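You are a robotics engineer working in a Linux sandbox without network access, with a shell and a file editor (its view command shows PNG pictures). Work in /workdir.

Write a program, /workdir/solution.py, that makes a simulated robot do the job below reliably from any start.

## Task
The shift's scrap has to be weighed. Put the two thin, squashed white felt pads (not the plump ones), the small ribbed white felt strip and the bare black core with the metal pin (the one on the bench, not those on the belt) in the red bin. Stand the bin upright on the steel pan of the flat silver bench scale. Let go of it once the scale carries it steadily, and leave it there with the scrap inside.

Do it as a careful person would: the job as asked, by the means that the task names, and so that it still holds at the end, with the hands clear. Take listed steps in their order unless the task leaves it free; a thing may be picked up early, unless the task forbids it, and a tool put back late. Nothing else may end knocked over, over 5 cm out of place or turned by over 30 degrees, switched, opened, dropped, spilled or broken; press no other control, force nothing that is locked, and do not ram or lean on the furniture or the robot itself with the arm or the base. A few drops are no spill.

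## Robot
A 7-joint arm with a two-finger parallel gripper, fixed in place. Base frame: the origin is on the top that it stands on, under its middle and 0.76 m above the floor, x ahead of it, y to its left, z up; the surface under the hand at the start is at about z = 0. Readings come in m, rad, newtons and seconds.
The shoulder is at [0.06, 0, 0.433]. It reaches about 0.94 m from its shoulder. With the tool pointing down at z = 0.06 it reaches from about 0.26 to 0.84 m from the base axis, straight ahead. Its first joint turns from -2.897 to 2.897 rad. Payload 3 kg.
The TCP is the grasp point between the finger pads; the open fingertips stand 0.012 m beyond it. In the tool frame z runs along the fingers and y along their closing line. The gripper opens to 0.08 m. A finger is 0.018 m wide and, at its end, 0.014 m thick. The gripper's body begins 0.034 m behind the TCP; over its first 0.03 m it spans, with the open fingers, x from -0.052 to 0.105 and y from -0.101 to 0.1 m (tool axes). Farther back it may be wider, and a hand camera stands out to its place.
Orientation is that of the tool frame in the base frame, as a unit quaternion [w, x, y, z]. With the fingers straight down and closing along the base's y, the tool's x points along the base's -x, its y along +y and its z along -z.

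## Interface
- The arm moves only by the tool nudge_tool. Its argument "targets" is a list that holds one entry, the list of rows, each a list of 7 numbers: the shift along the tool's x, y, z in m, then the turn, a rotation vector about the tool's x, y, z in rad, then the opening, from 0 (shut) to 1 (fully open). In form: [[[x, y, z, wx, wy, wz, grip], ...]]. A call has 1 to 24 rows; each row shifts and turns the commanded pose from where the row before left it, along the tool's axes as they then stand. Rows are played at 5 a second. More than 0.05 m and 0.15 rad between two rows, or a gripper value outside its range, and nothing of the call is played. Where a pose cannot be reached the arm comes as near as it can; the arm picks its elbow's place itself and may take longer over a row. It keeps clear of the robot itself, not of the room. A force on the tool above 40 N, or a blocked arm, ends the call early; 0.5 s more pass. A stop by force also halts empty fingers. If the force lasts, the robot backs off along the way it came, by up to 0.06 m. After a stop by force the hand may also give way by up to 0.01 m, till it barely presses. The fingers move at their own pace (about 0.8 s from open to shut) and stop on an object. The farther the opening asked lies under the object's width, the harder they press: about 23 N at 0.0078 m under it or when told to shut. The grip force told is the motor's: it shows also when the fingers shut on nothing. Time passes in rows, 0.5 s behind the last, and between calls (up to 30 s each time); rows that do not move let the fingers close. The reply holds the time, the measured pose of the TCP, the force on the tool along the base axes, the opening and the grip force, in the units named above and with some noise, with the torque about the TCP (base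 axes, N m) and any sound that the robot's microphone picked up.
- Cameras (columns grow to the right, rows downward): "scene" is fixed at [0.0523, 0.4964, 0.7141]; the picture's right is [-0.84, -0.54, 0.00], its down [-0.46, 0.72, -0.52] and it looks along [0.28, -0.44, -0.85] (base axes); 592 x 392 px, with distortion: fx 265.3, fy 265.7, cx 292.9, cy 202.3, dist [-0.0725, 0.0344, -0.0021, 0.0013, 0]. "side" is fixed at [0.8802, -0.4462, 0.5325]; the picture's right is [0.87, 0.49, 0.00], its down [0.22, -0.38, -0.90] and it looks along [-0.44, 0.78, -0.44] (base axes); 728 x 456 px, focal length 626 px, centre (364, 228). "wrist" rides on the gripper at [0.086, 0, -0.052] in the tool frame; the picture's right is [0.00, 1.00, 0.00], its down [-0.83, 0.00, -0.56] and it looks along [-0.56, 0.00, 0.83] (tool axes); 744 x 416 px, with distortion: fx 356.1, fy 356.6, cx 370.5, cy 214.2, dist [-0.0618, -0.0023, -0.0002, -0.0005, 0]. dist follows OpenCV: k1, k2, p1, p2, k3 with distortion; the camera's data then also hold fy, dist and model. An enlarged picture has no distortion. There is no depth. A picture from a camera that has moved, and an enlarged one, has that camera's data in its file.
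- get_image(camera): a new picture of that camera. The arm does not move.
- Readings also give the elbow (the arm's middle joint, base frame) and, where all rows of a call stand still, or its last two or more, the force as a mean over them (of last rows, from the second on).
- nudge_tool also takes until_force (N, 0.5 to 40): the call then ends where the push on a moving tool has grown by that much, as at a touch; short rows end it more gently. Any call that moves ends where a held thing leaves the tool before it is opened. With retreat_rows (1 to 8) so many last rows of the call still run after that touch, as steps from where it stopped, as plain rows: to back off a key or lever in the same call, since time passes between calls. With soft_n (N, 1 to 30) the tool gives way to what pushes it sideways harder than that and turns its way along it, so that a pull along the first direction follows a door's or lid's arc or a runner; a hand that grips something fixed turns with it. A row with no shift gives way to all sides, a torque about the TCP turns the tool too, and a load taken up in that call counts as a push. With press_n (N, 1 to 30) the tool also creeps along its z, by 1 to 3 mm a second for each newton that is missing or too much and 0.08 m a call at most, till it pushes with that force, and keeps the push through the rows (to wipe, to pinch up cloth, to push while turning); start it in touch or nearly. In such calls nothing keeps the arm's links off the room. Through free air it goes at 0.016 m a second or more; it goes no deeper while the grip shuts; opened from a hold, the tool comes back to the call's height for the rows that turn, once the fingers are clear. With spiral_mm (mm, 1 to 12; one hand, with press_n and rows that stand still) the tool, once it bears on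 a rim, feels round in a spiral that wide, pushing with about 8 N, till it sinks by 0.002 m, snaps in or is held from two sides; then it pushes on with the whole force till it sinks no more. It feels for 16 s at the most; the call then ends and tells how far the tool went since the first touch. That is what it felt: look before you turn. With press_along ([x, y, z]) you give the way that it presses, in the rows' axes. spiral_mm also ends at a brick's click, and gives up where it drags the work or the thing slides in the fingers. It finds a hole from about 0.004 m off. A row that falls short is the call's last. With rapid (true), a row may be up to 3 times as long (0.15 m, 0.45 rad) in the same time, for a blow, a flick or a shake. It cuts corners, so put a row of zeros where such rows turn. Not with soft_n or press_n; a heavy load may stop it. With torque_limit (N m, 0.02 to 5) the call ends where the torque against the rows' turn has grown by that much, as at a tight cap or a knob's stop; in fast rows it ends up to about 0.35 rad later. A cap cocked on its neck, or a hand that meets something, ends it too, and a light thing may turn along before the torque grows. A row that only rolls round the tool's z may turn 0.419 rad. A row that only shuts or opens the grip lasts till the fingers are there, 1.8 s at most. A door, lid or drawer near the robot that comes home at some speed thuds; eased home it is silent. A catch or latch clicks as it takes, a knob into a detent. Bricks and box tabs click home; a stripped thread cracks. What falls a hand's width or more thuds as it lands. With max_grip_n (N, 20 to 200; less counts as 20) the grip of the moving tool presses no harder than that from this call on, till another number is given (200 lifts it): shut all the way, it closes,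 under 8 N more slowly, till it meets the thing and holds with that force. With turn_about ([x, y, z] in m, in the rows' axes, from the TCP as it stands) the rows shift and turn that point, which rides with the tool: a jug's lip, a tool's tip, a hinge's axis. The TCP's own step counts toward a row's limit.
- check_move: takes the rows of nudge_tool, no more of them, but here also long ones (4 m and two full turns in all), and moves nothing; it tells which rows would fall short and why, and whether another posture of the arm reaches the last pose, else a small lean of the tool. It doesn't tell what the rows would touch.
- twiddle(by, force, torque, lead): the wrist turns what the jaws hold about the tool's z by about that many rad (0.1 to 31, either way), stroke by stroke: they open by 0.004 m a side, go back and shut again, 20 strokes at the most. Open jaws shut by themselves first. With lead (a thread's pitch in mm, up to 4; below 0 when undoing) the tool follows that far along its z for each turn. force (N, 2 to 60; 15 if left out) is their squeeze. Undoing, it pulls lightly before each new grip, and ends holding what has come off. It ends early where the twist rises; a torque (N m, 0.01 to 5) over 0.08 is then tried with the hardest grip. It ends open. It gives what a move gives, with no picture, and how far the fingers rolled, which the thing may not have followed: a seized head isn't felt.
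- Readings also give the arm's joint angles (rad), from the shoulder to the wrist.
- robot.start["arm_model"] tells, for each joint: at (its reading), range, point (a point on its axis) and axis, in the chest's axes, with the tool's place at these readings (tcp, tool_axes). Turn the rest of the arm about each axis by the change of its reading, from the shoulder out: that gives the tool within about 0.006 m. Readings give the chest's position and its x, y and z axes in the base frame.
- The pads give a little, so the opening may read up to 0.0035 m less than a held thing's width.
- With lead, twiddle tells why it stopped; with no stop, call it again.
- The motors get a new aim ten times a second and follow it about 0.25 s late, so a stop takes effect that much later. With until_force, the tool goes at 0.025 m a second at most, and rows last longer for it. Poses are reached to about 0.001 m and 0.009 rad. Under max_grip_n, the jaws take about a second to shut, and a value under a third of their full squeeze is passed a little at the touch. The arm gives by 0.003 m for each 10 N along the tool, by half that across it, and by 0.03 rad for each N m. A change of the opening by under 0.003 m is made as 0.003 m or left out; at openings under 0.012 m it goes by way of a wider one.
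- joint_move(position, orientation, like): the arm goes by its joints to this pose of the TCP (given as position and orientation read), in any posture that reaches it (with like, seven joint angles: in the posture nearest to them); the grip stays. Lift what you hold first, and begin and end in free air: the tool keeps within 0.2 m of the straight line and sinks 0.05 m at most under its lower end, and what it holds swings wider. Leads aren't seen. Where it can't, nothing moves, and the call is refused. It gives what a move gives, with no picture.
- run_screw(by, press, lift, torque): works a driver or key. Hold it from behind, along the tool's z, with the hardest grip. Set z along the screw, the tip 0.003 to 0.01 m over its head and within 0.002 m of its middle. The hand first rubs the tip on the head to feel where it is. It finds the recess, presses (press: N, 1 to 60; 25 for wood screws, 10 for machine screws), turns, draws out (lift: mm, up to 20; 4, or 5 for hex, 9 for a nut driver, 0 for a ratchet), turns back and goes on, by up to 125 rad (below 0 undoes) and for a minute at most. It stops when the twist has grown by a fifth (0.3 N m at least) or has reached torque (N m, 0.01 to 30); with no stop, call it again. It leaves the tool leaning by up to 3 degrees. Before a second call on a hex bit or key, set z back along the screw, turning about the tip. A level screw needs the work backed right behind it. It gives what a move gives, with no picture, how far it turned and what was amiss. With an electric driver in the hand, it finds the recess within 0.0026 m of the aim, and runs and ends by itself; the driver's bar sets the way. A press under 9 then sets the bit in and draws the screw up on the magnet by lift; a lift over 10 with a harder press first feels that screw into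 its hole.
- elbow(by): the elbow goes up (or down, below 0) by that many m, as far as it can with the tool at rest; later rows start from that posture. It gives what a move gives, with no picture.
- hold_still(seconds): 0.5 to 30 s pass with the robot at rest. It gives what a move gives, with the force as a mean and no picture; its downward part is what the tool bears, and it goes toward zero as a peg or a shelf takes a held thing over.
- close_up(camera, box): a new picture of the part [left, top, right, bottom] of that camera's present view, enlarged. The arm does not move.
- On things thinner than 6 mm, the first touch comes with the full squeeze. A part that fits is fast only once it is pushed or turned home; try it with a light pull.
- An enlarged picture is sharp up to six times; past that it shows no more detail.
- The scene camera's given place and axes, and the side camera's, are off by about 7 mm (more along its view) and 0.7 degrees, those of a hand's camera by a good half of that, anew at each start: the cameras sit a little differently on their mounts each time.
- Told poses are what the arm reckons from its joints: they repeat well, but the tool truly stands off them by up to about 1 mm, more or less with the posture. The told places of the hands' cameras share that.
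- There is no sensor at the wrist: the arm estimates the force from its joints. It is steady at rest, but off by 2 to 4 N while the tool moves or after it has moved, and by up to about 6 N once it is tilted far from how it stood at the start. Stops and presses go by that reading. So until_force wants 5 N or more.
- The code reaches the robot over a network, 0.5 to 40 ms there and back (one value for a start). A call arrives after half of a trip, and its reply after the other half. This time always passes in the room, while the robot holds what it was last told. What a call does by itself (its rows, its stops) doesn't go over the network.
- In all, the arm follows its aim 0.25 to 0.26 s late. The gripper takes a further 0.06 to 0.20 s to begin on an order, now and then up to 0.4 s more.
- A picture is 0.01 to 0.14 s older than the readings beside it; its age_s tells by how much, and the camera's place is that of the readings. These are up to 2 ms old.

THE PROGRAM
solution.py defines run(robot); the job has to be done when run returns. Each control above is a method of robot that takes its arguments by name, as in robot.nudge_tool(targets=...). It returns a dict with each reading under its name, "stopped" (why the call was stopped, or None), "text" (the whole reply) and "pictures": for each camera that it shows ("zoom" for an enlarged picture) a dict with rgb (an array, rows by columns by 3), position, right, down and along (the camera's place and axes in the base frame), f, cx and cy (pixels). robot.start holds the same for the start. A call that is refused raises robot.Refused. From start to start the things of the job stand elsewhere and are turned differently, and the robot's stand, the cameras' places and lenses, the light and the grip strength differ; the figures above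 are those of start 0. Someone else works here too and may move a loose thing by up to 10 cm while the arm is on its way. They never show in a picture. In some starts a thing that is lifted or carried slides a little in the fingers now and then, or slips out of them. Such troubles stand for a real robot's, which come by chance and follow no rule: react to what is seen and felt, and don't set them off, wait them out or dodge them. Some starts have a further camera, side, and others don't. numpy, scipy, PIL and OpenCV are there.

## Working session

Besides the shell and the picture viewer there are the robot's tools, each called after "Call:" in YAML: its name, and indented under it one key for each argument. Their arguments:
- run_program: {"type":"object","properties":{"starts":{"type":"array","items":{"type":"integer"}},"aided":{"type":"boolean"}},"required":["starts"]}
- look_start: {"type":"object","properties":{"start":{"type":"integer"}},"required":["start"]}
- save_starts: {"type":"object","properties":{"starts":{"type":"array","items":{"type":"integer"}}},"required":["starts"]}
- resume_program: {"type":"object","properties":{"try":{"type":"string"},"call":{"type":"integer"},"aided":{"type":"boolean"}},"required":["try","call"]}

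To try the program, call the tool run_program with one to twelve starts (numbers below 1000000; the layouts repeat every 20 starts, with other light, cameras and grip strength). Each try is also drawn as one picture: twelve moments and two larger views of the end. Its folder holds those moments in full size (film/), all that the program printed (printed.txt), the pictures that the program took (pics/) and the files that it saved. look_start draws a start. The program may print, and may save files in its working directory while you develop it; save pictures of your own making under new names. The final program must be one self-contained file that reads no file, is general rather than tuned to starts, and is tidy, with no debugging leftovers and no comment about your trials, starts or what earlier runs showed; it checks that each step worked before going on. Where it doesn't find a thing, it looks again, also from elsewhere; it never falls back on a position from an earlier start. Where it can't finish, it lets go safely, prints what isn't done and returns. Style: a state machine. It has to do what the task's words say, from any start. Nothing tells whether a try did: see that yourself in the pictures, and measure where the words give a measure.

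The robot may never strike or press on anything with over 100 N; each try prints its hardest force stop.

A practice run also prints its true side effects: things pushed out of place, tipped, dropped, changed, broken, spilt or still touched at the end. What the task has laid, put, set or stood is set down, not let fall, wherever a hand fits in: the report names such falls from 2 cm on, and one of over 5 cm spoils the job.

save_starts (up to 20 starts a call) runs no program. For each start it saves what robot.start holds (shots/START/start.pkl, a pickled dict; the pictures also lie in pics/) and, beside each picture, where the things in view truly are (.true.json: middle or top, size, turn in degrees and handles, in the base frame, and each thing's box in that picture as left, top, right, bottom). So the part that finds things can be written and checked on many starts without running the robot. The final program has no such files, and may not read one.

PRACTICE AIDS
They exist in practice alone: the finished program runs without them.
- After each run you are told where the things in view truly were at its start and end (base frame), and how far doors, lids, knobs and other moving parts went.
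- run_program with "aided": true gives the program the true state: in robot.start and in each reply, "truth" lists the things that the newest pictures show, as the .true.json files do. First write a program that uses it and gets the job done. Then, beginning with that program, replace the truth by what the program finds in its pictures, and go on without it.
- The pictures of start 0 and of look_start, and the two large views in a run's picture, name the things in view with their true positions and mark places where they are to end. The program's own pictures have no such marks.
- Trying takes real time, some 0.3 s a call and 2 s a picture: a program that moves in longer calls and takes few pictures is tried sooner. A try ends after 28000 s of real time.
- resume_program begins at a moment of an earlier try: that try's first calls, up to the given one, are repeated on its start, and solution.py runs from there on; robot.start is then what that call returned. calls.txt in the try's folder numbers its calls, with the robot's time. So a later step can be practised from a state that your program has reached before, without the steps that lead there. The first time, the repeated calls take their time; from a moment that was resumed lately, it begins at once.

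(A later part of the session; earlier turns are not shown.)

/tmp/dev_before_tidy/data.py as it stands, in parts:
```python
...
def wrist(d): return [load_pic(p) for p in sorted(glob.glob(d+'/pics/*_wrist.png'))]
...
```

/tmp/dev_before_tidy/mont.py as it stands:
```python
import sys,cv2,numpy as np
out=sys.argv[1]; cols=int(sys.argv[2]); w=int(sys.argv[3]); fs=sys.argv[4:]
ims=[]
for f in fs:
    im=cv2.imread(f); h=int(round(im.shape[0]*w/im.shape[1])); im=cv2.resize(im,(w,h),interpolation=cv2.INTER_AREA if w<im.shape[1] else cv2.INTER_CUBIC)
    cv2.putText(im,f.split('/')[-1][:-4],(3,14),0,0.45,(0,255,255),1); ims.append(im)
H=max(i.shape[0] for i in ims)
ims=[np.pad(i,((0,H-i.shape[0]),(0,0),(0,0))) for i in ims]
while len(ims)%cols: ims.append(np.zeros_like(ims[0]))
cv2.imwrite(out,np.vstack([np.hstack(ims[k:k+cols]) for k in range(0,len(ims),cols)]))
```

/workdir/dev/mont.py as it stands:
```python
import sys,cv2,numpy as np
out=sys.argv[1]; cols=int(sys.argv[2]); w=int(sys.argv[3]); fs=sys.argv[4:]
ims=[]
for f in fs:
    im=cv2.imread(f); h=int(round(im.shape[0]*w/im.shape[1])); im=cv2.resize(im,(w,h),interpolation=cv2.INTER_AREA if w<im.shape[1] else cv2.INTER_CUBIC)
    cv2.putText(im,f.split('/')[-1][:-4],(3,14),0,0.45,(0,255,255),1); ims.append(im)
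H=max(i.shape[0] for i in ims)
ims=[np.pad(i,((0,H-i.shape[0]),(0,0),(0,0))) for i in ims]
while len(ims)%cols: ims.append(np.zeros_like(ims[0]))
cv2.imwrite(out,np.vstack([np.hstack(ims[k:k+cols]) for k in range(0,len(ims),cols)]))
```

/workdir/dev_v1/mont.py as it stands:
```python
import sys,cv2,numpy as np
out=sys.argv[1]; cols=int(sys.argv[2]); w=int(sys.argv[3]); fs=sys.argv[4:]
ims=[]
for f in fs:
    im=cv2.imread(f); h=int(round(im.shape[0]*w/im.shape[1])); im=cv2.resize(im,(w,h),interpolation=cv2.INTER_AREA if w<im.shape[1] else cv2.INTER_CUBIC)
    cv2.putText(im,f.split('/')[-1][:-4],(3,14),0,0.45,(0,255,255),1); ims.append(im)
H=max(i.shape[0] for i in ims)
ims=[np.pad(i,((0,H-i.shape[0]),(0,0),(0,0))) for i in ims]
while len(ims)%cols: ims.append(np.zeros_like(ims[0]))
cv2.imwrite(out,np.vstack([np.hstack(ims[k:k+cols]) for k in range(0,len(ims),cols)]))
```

```bash
cd /workdir && sed -n '/^    def stow/,$p' solution.py | tail -n +14
```

```text
        short = self.feel_in(move[1])
        if not self.holds_piece():
            return self.piece_slipped()
        view = self.picture()
        round_fingers = np.column_stack([move[1, :2] + 0.025 * heading(np.arange(12) * np.pi / 6), np.full(12, 0.01)])
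        inside = short < 0.015 and view.sample(view.green, round_fingers).mean() < 0.15
        if inside:
            self.arm.set_grip(RELEASE_OPENING)
            self.missing[self.piece.kind] -= 1
            self.piece, self.weighed = None, False
        self.lying.append(move[1, :2])
        self.arm.follow(line(self.arm.pose, move[0]))
        if not inside:
            return State.FIND_BIN
        self.arm.set_grip(FULL_OPENING)
        return State.CHOOSE

    def search(self):
        """Looks round the place where a piece was lost from sight or from the fingers."""
        for view in self.looks_at(np.r_[self.lost_at[:2], 0.006], 0.36, 3):
            self.scene.note(view)
            if len(self.candidates()) >= sum(self.missing.values()):
                return State.CHOOSE
        return State.COUNT

    def count(self):
        """Settles what is missing, by a vote of what the bin shows, what the bench shows and what was put in."""
        inside = None
        for view in self.locate_bin():
            shown = contents(view, self.scene.bin)
            inside = {kind: max(shown[kind], inside[kind] if inside else 0) for kind in WANTED}
            if all(inside[kind] >= WANTED[kind] for kind in WANTED):
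                break
        if inside is None:
            return State.SURVEY
        self.scene.sort_out()
        outside = [p.kind for p in self.scene.pieces if not p.plump and self.refusals(p) < MOST_REFUSALS]
        for kind, wanted in WANTED.items():
            self.missing[kind] = sorted([max(0, wanted - inside[kind]), outside.count(kind), self.missing[kind]])[1]
        return State.CHOOSE if any(self.missing.values()) else self.weigh()

    # -- moving the bin

    def bin_goals(self):
        """Places (x, y, yaw, height, cost) for the bin: crosswise on the pan, clear of the button; or on the bench."""
        if not self.to_scale:
            return self.planner(but=self.scene.bin).free_spots()
        x, y, height = placed(PAN_MIDDLE, self.scene.scale)
        return [np.r_[x, y, self.scene.scale[2] + turn, height, 0] for turn in (-np.pi / 2, np.pi / 2)]

    def grip_bin(self):
        """Takes the bin by a wall, in a way that also lets the arm stand it at its goal."""
        goals = self.bin_goals()
        if not goals:
            return State.CHOOSE
        if not self.travel(self.planner(), self.planner(but=self.scene.bin).bin_moves(goals, self.awkward_grips)):
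            return State.FIND_BIN
        place = confirm(BIN, bin_outlines([self.picture()]), self.scene.bin, 0.03)
        if place is None:
            return State.FIND_BIN
        self.scene.put_bin(place)
        move = self.line_up(self.planner(but=place).bin_moves(goals, self.awkward_grips))
        if move is None:
            return State.GRIP_BIN
        self.arm.set_grip(WALL_OPENING)
        short = self.feel_in(move[1])
        if short < 0.02:
            if short > 0.003:
                self.arm.follow(line(self.arm.pose, backed_off(self.arm.pose, 0.004)))
            self.arm.set_grip(0.0)
            if self.holds_bin():
                self.bin_grip, self.weighed = self.arm.pose, False
                self.bin_goal = shifted(move[2], [0, 0, self.bin_grip[2] - move[1, 2]])
                return State.CARRY_BIN
            self.arm.set_grip(WALL_OPENING)
        self.arm.follow(line(self.arm.pose, move[0]))
        self.arm.set_grip(FULL_OPENING)
        return State.FIND_BIN

    def carried_bin(self, pose):
        """The bin's place with the hand that holds it at this pose."""
        place, change = self.scene.bin, pose - self.bin_grip
        xy = pose[:2] + turn_matrix(change[3]) @ (place[:2] - self.bin_grip[:2])
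        return np.r_[xy, place[2] + change[3], place[3] + change[2]]

    def let_go_of_bin(self):
        self.arm.set_grip(WALL_OPENING)
        place = self.carried_bin(self.arm.measured)
        self.arm.follow(line(self.arm.pose, backed_off(self.arm.pose, STAND_OFF)))
        self.arm.set_grip(FULL_OPENING)
        self.scene.bin, self.bin_grip, self.lying = place, None, []

    def carry_to(self, hover):
        underside = in_tool(placed(BIN_UNDERSIDE, self.scene.bin), self.bin_grip)
        moves = [(0, np.array([hover, self.bin_goal]))]
        return self.travel(self.planner(but=self.scene.bin), moves, underside, CARRY_GAP - 0.002)

    def off_button(self):
        return turn_matrix(self.scene.scale[2]) @ OFF_BUTTON

    def carry_bin(self):
        """Carries the bin over its goal; at the scale it stays a little aside, so that the scale's edge shows."""
        inward = self.carried_bin(self.bin_goal)[:2] - self.bin_goal[:2]
        aside = 0.6 * inward + self.off_button() if self.to_scale else np.zeros(2)
        hover = shifted(self.bin_goal, np.r_[aside, CARRY_GAP])
        arrived = self.carry_to(hover) or (self.holds_bin() and self.carry_to(hover))
        if not self.holds_bin():
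            return self.bin_slipped()
        if not arrived:
            self.awkward_grips.append(self.bin_grip)
            return self.turn_back()
        return State.CHECK_SCALE if self.to_scale else State.SET_BIN_DOWN

    def bin_slipped(self):
        self.let_go_of_bin()
        return State.FIND_BIN

    def turn_back(self):
        """Takes the bin back to where it stood; or, with no way there either, stands it down and starts afresh."""
        if self.bin_goal is not self.bin_grip:
            self.to_scale, self.bin_goal = False, self.bin_grip
            return State.CARRY_BIN
        self.put_bin_down_here()
        self.swing_high(self.high_pose(self.bin_bearing()))
        return State.FIND_BIN

    def put_bin_down_here(self):
        if self.holds_bin():
            self.lower_bin(self.bin_grip[2] - self.scene.bin[3])
        self.let_go_of_bin()

    def check_scale(self):
        """Makes sure that the scale is still under the bin, and brings the bin over the middle of the pan."""
        old, place = self.scene.scale, self.confirm_scale(self.picture())
        if place is None and not self.scale_settled:
            self.scale_doubted = True
            return self.turn_back()
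        if place is not None:
            self.scene.scale = place
            self.bin_goal = shifted(self.bin_goal, placed(PAN_MIDDLE, place) - placed(PAN_MIDDLE, old))
        over_pan = raised(self.bin_goal, self.arm.pose[2])
        arrived = self.arm.follow([shifted(over_pan, np.r_[self.off_button(), 0]), over_pan], pace=0.02)
        if not self.holds_bin():
            return self.bin_slipped()
        return State.SET_BIN_DOWN if arrived else State.CARRY_BIN

    def lower_bin(self, height):
        """Lowers the bin till it stands, which should be with the tool at that height; tells whether it does."""
        lowest = raised(self.arm.pose, height - 0.012)
        stopped = not self.arm.follow(line(self.arm.pose, lowest), pace=0.004, until_force=6.0)
        while stopped and self.holds_bin() and self.arm.pose[2] > height + 0.003:
            # It may have slid down in the fingers, or the touch was false: a firmer one tells.
            touch = self.arm.pose
            stopped = not self.arm.follow(line(touch, lowest), pace=0.002, until_force=9.0)
            if touch[2] - self.arm.pose[2] < 0.004:
                self.arm.follow(line(self.arm.pose, touch))
                break
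        return stopped and self.hand_over()

    def hand_over(self):
        """Eases the hand down till it gives by as much as the bin's weight makes it: then the ground bears the bin."""
        for _ in range(10):
            self.arm.follow([shifted(self.arm.pose, [0, 0, -0.0004])])
            if self.arm.measured[2] - self.arm.pose[2] > 0.00085:
                return True
        return False

    def wait_till_steady(self):
        forces = [np.inf]
        for _ in range(6):
            self.arm.wait(1.0)
            forces.append(self.arm.readings["ft_force"][2])
            if abs(forces[-1] - forces[-2]) < 0.5:
                return

    def set_bin_down(self):
        """Stands the bin down, and lets go once the load on the hand stays the same."""
        stands = self.lower_bin(self.bin_goal[2])
        if not self.holds_bin():
            return self.bin_slipped()
        if self.to_scale and not stands:
            return self.turn_back()
        self.wait_till_steady()
        self.let_go_of_bin()
        return State.VERIFY if self.to_scale else State.FIND_BIN

    def verify(self):
        """Checks from above that the bin stands crosswise in the middle of the pan."""
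        self.weighings += 1
        for view in self.locate_bin():
            scale = self.confirm_scale(view)
            if scale is not None:
                self.scene.scale = scale
                off_middle = np.linalg.norm(local(self.scene.bin, scale) - PAN_MIDDLE[:2])
                if off_middle < 0.02 and abs(np.cos(self.scene.bin[2] - scale[2])) < 0.25:
                    self.weighed = True
                    return State.COUNT
                return State.GRIP_BIN if self.weighings < MOST_WEIGHINGS else State.GIVE_UP
        return self.shift_bin() if self.weighings < MOST_WEIGHINGS else State.GIVE_UP

    def give_up(self):
        """Sets down what the hand holds, draws the hand back and tells what isn't done."""
        if self.bin_grip is not None:
            self.put_bin_down_here()
        elif self.holds_piece():
            planner = self.planner(but=self.piece.place)
            moves = planner.grasps(self.piece)
            move = self.line_up(moves) if self.travel(planner, moves, self.load) else None
            if move is not None:
                self.feel_in(move[1])
            self.arm.set_grip(RELEASE_OPENING)
        self.arm.follow(line(self.arm.pose, raised(self.arm.pose, max(self.arm.pose[2], 0.2))))
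        print("Not done: the bin is not known to stand on the scale's pan.")
        return State.END


def run(robot):
    Job(robot).run()
```

```bash
cd /workdir && files=""; for d in runs/046_*; do files="$files $(ls $d/pics/*wrist*.png | tail -1)"; done; echo $files; python dev/mont.py /tmp/last.png 3 620 $files; for d in runs/046_*; do echo $d $(grep -c get_image $d/calls.txt) $(grep -c hold_still $d/calls.txt); done; ls runs/046_start221/pics | tail -5
```

```text
runs/046_start221/pics/201_wrist.png runs/046_start222/pics/173_wrist.png runs/046_start223/pics/209_wrist.png runs/046_start229/pics/174_wrist.png runs/046_start231/pics/210_wrist.png runs/046_start233/pics/225_wrist.png runs/046_start234/pics/192_wrist.png runs/046_start236/pics/224_wrist.png runs/046_start237/pics/176_wrist.png runs/046_start239/pics/224_wrist.png
runs/046_start221 34 15
runs/046_start222 30 16
runs/046_start223 35 19
runs/046_start229 30 15
runs/046_start231 35 20
runs/046_start233 36 24
runs/046_start234 34 11
runs/046_start236 36 24
runs/046_start237 30 18
runs/046_start239 39 15
185_wrist.png
198_wrist.json
198_wrist.png
201_wrist.json
201_wrist.png
```

View /tmp/last.png

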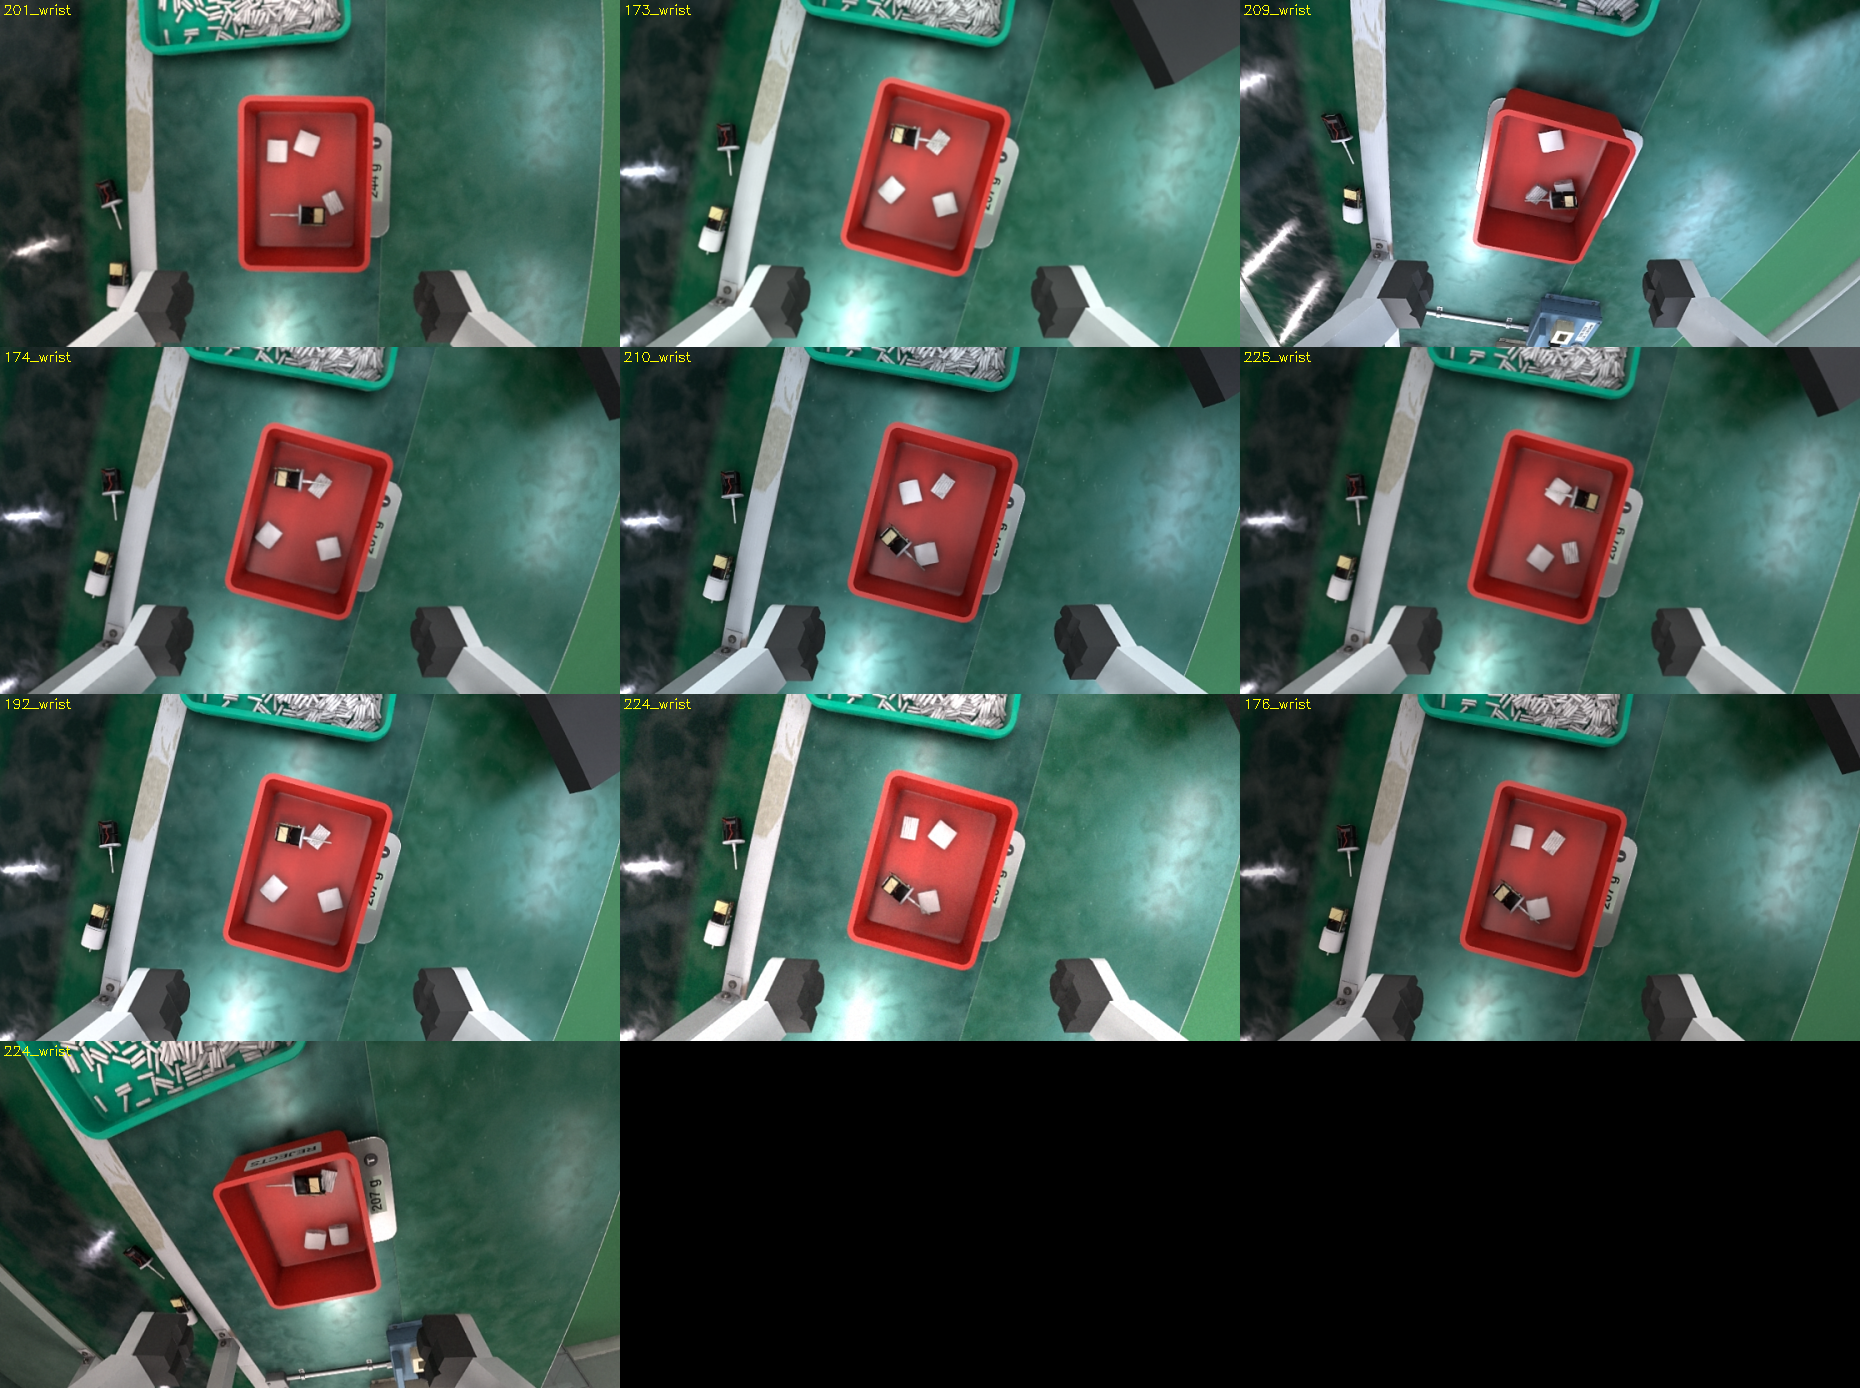

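```bash
cd /workdir; ls -d runs/*_start{0,1,21,41,101,161,200,40,60,80,100,160} 2>/dev/null | tr '\n' ' '; files=""; for d in runs/046_start221 $(ls -d runs/*_start{161,101,41,21,200,160} 2>/dev/null | sort | tail -8); do files="$files $(ls $d/pics/*wrist*.png | tail -1)"; done; echo; echo $files; python dev/mont.py /tmp/l1.png 3 620 $files
```

```text
runs/002_start0 runs/003_start0 runs/004_start21 runs/006_start40 runs/009_start60 runs/013_start41 runs/014_start41 runs/015_start41 runs/017_start41 runs/018_start1 runs/019_start21 runs/020_start21 runs/023_start80 runs/025_start100 runs/025_start101 runs/037_start160 runs/037_start161 runs/040_start161 runs/045_start200 
runs/046_start221/pics/201_wrist.png runs/017_start41/pics/215_wrist.png runs/019_start21/pics/000_wrist.png runs/020_start21/pics/000_wrist.png runs/025_start101/pics/196_wrist.png runs/037_start160/pics/176_wrist.png runs/037_start161/pics/199_wrist.png runs/040_start161/pics/273_wrist.png runs/045_start200/pics/174_wrist.png
```

View /workdir/runs/046_start221/film.png

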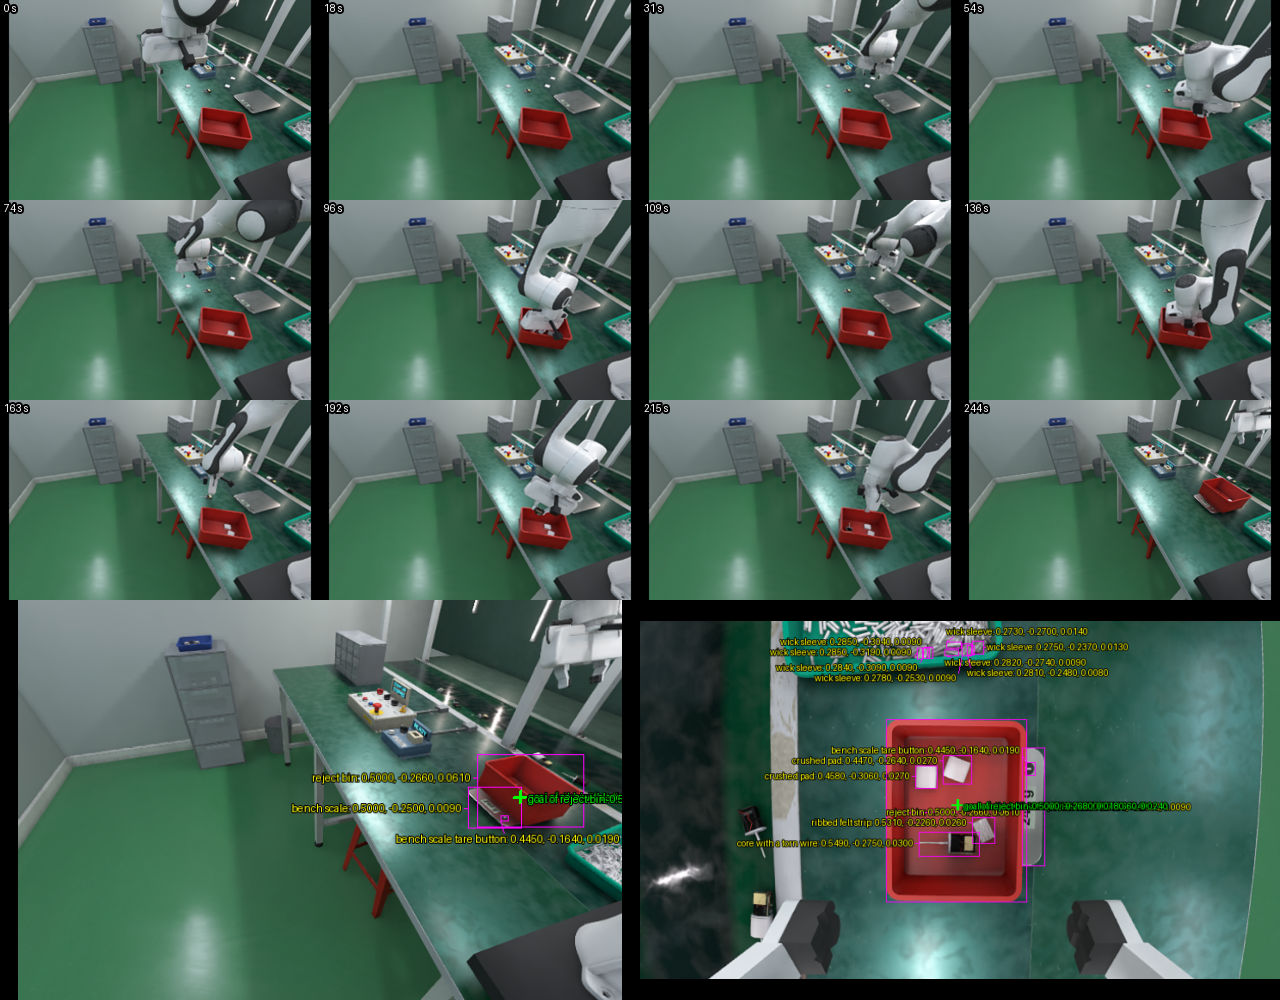

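View /tmp/l1.png

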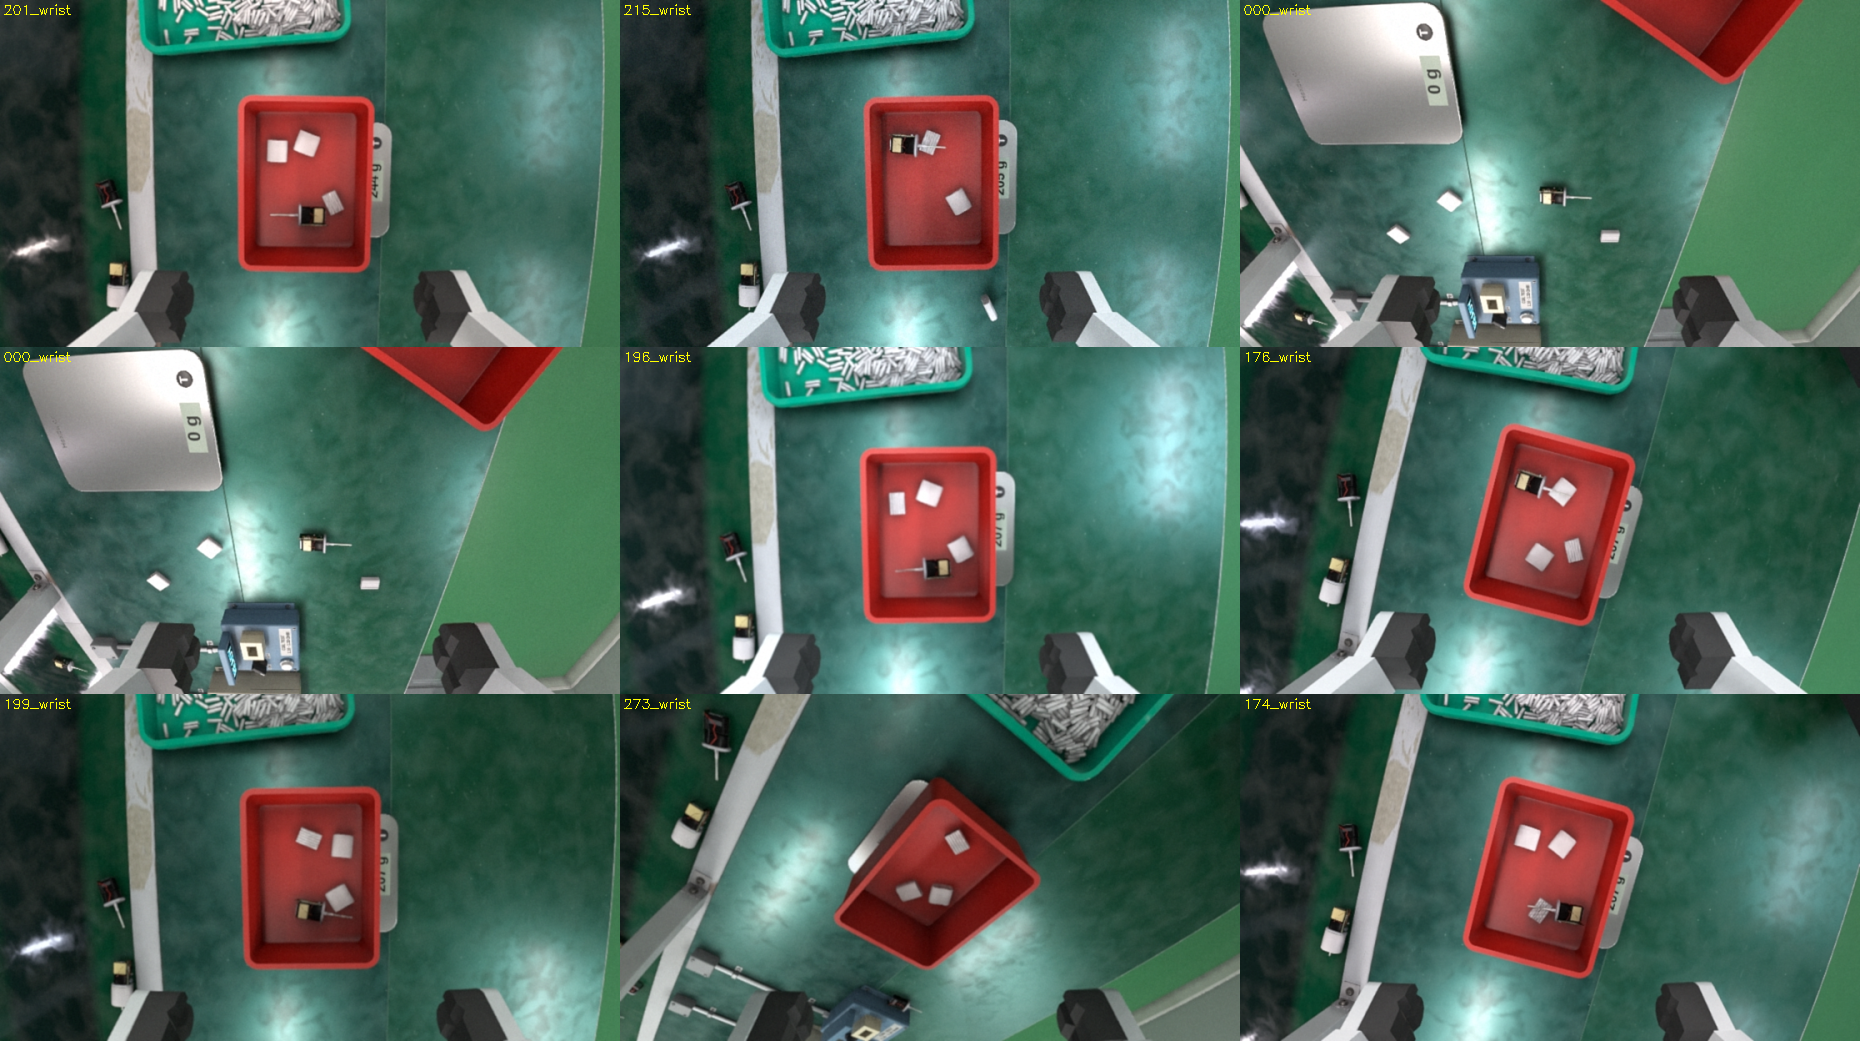

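```bash
cd /workdir && ls runs/046_start221/pics/*wrist.png | xargs -n1 basename | tr '\n' ' '; tail -45 runs/046_start221/calls.txt; python dev/mont.py /tmp/a.png 3 620 $(ls runs/046_start221/pics/*wrist.png | head -5) $(ls runs/046_start221/pics/*wrist.png | tail -7)
```

```text
000_wrist.png 002_wrist.png 005_wrist.png 007_wrist.png 009_wrist.png 012_wrist.png 014_wrist.png 016_wrist.png 019_wrist.png 023_wrist.png 027_wrist.png 041_wrist.png 046_wrist.png 051_wrist.png 058_wrist.png 062_wrist.png 074_wrist.png 079_wrist.png 086_wrist.png 090_wrist.png 104_wrist.png 109_wrist.png 116_wrist.png 119_wrist.png 138_wrist.png 142_wrist.png 145_wrist.png 156_wrist.png 161_wrist.png 168_wrist.png 171_wrist.png 175_wrist.png 185_wrist.png 198_wrist.png 201_wrist.png 128 184.4 s hold_still
129 185.5 s hold_still
130 186.2 s check_move
131 190.6 s nudge_tool
132 190.6 s get_image
133 191.3 s check_move
134 192.1 s nudge_tool
135 197.4 s nudge_tool
136 197.4 s get_image
137 198.4 s nudge_tool
138 199.9 s nudge_tool
139 201.1 s nudge_tool
140 201.4 s check_move
141 203.9 s nudge_tool
142 203.9 s get_image
143 204.7 s check_move
144 207.7 s nudge_tool
145 207.7 s get_image
146 208.3 s check_move
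147 211.5 s nudge_tool
148 214.6 s nudge_tool
149 214.7 s get_image
150 215.0 s check_move
151 215.8 s nudge_tool
152 216.9 s nudge_tool
153 220.7 s nudge_tool
154 221.9 s nudge_tool
155 222.1 s check_move
156 226.2 s nudge_tool
157 226.2 s get_image
158 228.4 s nudge_tool
159 231.7 s nudge_tool
160 232.5 s nudge_tool
161 233.2 s nudge_tool
162 234.8 s hold_still
163 236.3 s hold_still
164 237.4 s nudge_tool
165 239.0 s nudge_tool
166 240.1 s nudge_tool
167 240.3 s check_move
168 242.8 s nudge_tool
169 242.9 s get_image
170 243.5 s check_move
171 244.2 s nudge_tool
172 244.3 s get_image
```

View /tmp/a.png

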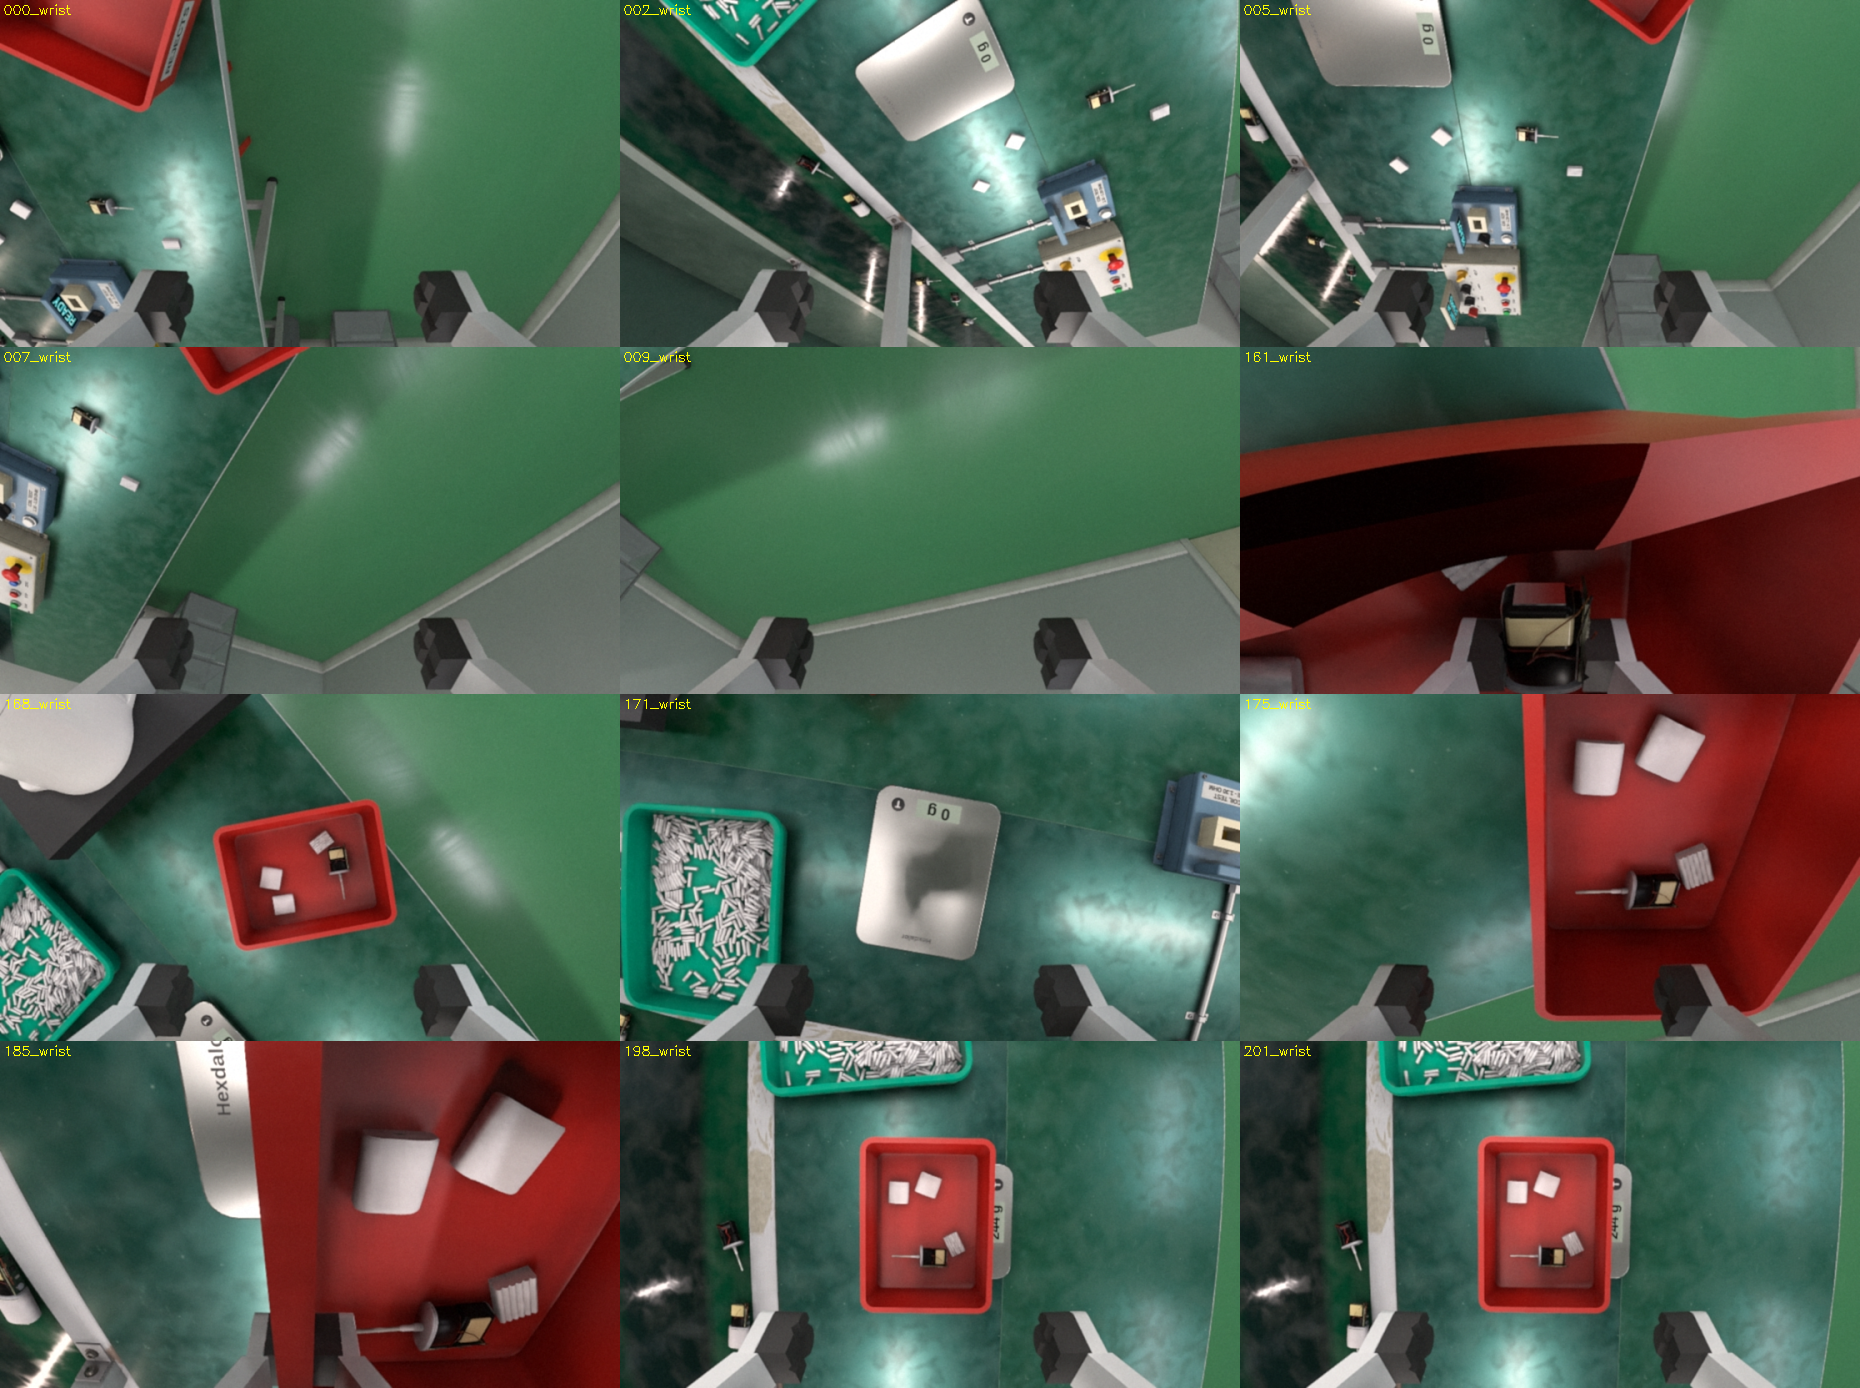

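```bash
cd /workdir && cat > /tmp/disp.py <<'EOF'
import glob, cv2, numpy as np, os
tiles=[]
for d in sorted(glob.glob('runs/0[2-4]*_start*')):
    ps=sorted(glob.glob(d+'/pics/*wrist.png'))
    if len(ps)<20: continue
    im=cv2.imread(ps[-1])
    t=im[110:310,400:520]
    t=cv2.rotate(t,cv2.ROTATE_90_CLOCKWISE).copy()
    cv2.putText(t,os.path.basename(d).replace('start',''),(2,12),cv2.FONT_HERSHEY_SIMPLEX,0.45,(0,255,255),1)
    tiles.append(t)
cols=9
while len(tiles)%cols: tiles.append(np.zeros_like(tiles[0]))
cv2.imwrite('/tmp/d.png',np.vstack([np.hstack(tiles[i:i+cols]) for i in range(0,len(tiles),cols)]))
print(len(tiles))
EOF
python /tmp/disp.py
```

```text
81
```

View /tmp/d.png

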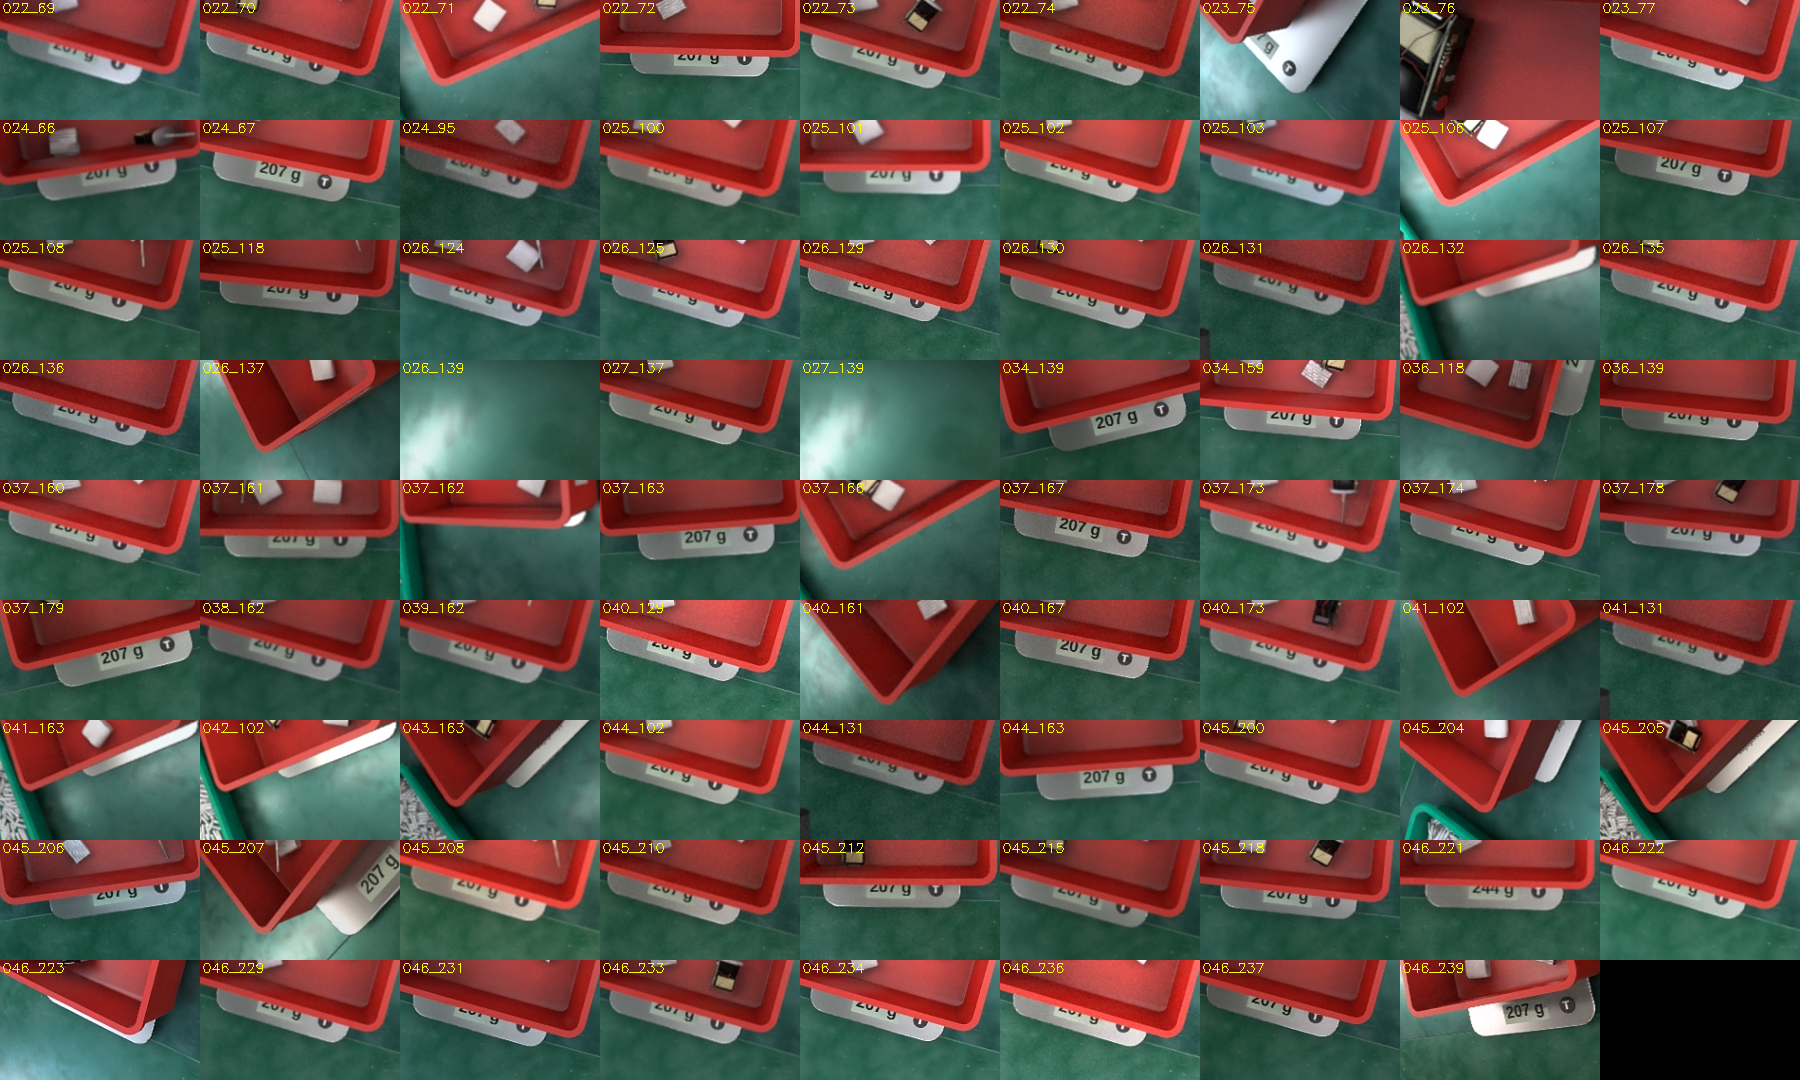

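```bash
cd /workdir && cmp solution.py dev/final_v2.py && cat > solution.py <<'EOF'
import cv2
def run(robot):
    for k, wait in enumerate((0.5, 0.5, 1, 3, 10)):
        r = robot.hold_still(seconds=wait)
        z = robot.close_up(camera="wrist", box=[400, 130, 520, 300])["pictures"]["zoom"]["rgb"]
        cv2.imwrite(f"disp_{k}.png", cv2.rotate(z[..., ::-1].copy(), cv2.ROTATE_90_CLOCKWISE))
        print(k, r["text"][:200].replace("\n", " "))
EOF
```

```text
(no output)
```

Call:
resume_program:
  try: "046_start221"
  call: 172

```text
start 221: the program ran to its end; ended at 262 s after 10 calls; force stops 0; side effects: none; picture: runs/047_start221/film.png
truly, at the start (base frame, m): crushed pad middle [0.766, -0.289, 0.006], turned -55.0 degrees; reject bin middle [0.368, 0.101, 0.043], turned 151.0 degrees; crushed pad middle [0.691, -0.184, 0.006], turned -47.0 degrees; ribbed felt strip middle [0.77, 0.08, 0.005], turned 180.0 degrees; core with a torn wire middle [0.68, -0.001, 0.009], turned 180.0 degrees; bench scale pan top [0.5, -0.268, 0.018], turned 180.0 degrees
truly, at the end (base frame, m): crushed pad middle [0.458, -0.306, 0.027], turned 88.0 degrees; reject bin middle [0.5, -0.266, 0.061], turned 90.0 degrees; crushed pad middle [0.447, -0.264, 0.027], turned 70.0 degrees; ribbed felt strip middle [0.531, -0.226, 0.026], turned 117.0 degrees; core with a torn wire middle [0.549, -0.275, 0.03], turned -1.0 degrees; bench scale pan top [0.5, -0.268, 0.018], turned 180.0 degrees; bench scale middle [0.5, -0.25, 0.009], turned 180.0 degrees; bench scale tare button middle [0.445, -0.164, 0.019], slid to -0.0 (shut 0.0, open 0.002); wick sleeve middle [0.282, -0.274, 0.009], turned 160.0 degrees; wick sleeve middle [0.285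, -0.304, 0.009], turned -102.0 degrees; wick sleeve middle [0.285, -0.319, 0.009], turned -104.0 degrees; wick sleeve middle [0.284, -0.309, 0.009], turned -100.0 degrees; wick sleeve middle [0.273, -0.27, 0.014], turned -163.0 degrees; wick sleeve middle [0.281, -0.248, 0.008], turned -117.0 degrees; wick sleeve middle [0.275, -0.237, 0.013], turned -127.0 degrees; wick sleeve middle [0.278, -0.253, 0.009], turned -117.0 degrees
truly, parts that move: bench scale tare button slides from 0 (shut) to 2 (open) mm: -0 at the start, -0 to -0 on the way, -0 at the end; tester power switch turns from 0 (shut) to 90 (open) degrees: 90 at the start, 90 to 90 on the way, 90 at the end; emergency stop slides from 0 (shut) to 9 (open) mm: -0 at the start, -0 to -0 on the way, -0 at the end
0 time: 245.3 position: [0.5179, -0.265, 0.3606] orientation: [-0.259, -0.003, 0.966, -0.001] ft_force: [-2.9, 0.1, -1.5] mean force: [-2.93, 0.12, -1.51] ft_torque: [0.07, -0.44, -0.02] opening: 0.08 g
1 time: 246.5 position: [0.5179, -0.265, 0.3606] orientation: [-0.259, -0.003, 0.966, -0.001] ft_force: [-2.9, 0.1, -1.5] mean force: [-2.92, 0.12, -1.51] ft_torque: [0.05, -0.44, 0.0] opening: 0.08 gra
2 time: 248.1 position: [0.5179, -0.265, 0.3606] orientation: [-0.259, -0.003, 0.966, -0.001] ft_force: [-2.9, 0.1, -1.5] mean force: [-2.92, 0.11, -1.52] ft_torque: [0.05, -0.43, 0.0] opening: 0.08 gra
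3 time: 251.7 position: [0.5179, -0.265, 0.3606] orientation: [-0.259, -0.003, 0.966, -0.001] ft_force: [-3.0, 0.1, -1.5] mean force: [-2.93, 0.14, -1.51] ft_torque: [0.07, -0.44, -0.02] opening: 0.08 g
4 time: 262.3 position: [0.518, -0.265, 0.3606] orientation: [-0.259, -0.003, 0.966, -0.001] ft_force: [-3.0, 0.3, -1.5] mean force: [-2.96, 0.2, -1.5] ft_torque: [0.04, -0.47, 0.0] opening: 0.08 grasp_
```

```bash
cd /workdir && cp solution.py dev/probe_display.py && cp dev/final_v2.py solution.py && ls runs/047_start221 && python dev/mont.py /tmp/a.png 3 500 runs/047_start221/disp_*.png
```

```text
calls.txt
disp_0.png
disp_1.png
disp_2.png
disp_3.png
disp_4.png
film
film.png
pics
printed.txt
solution.py
```

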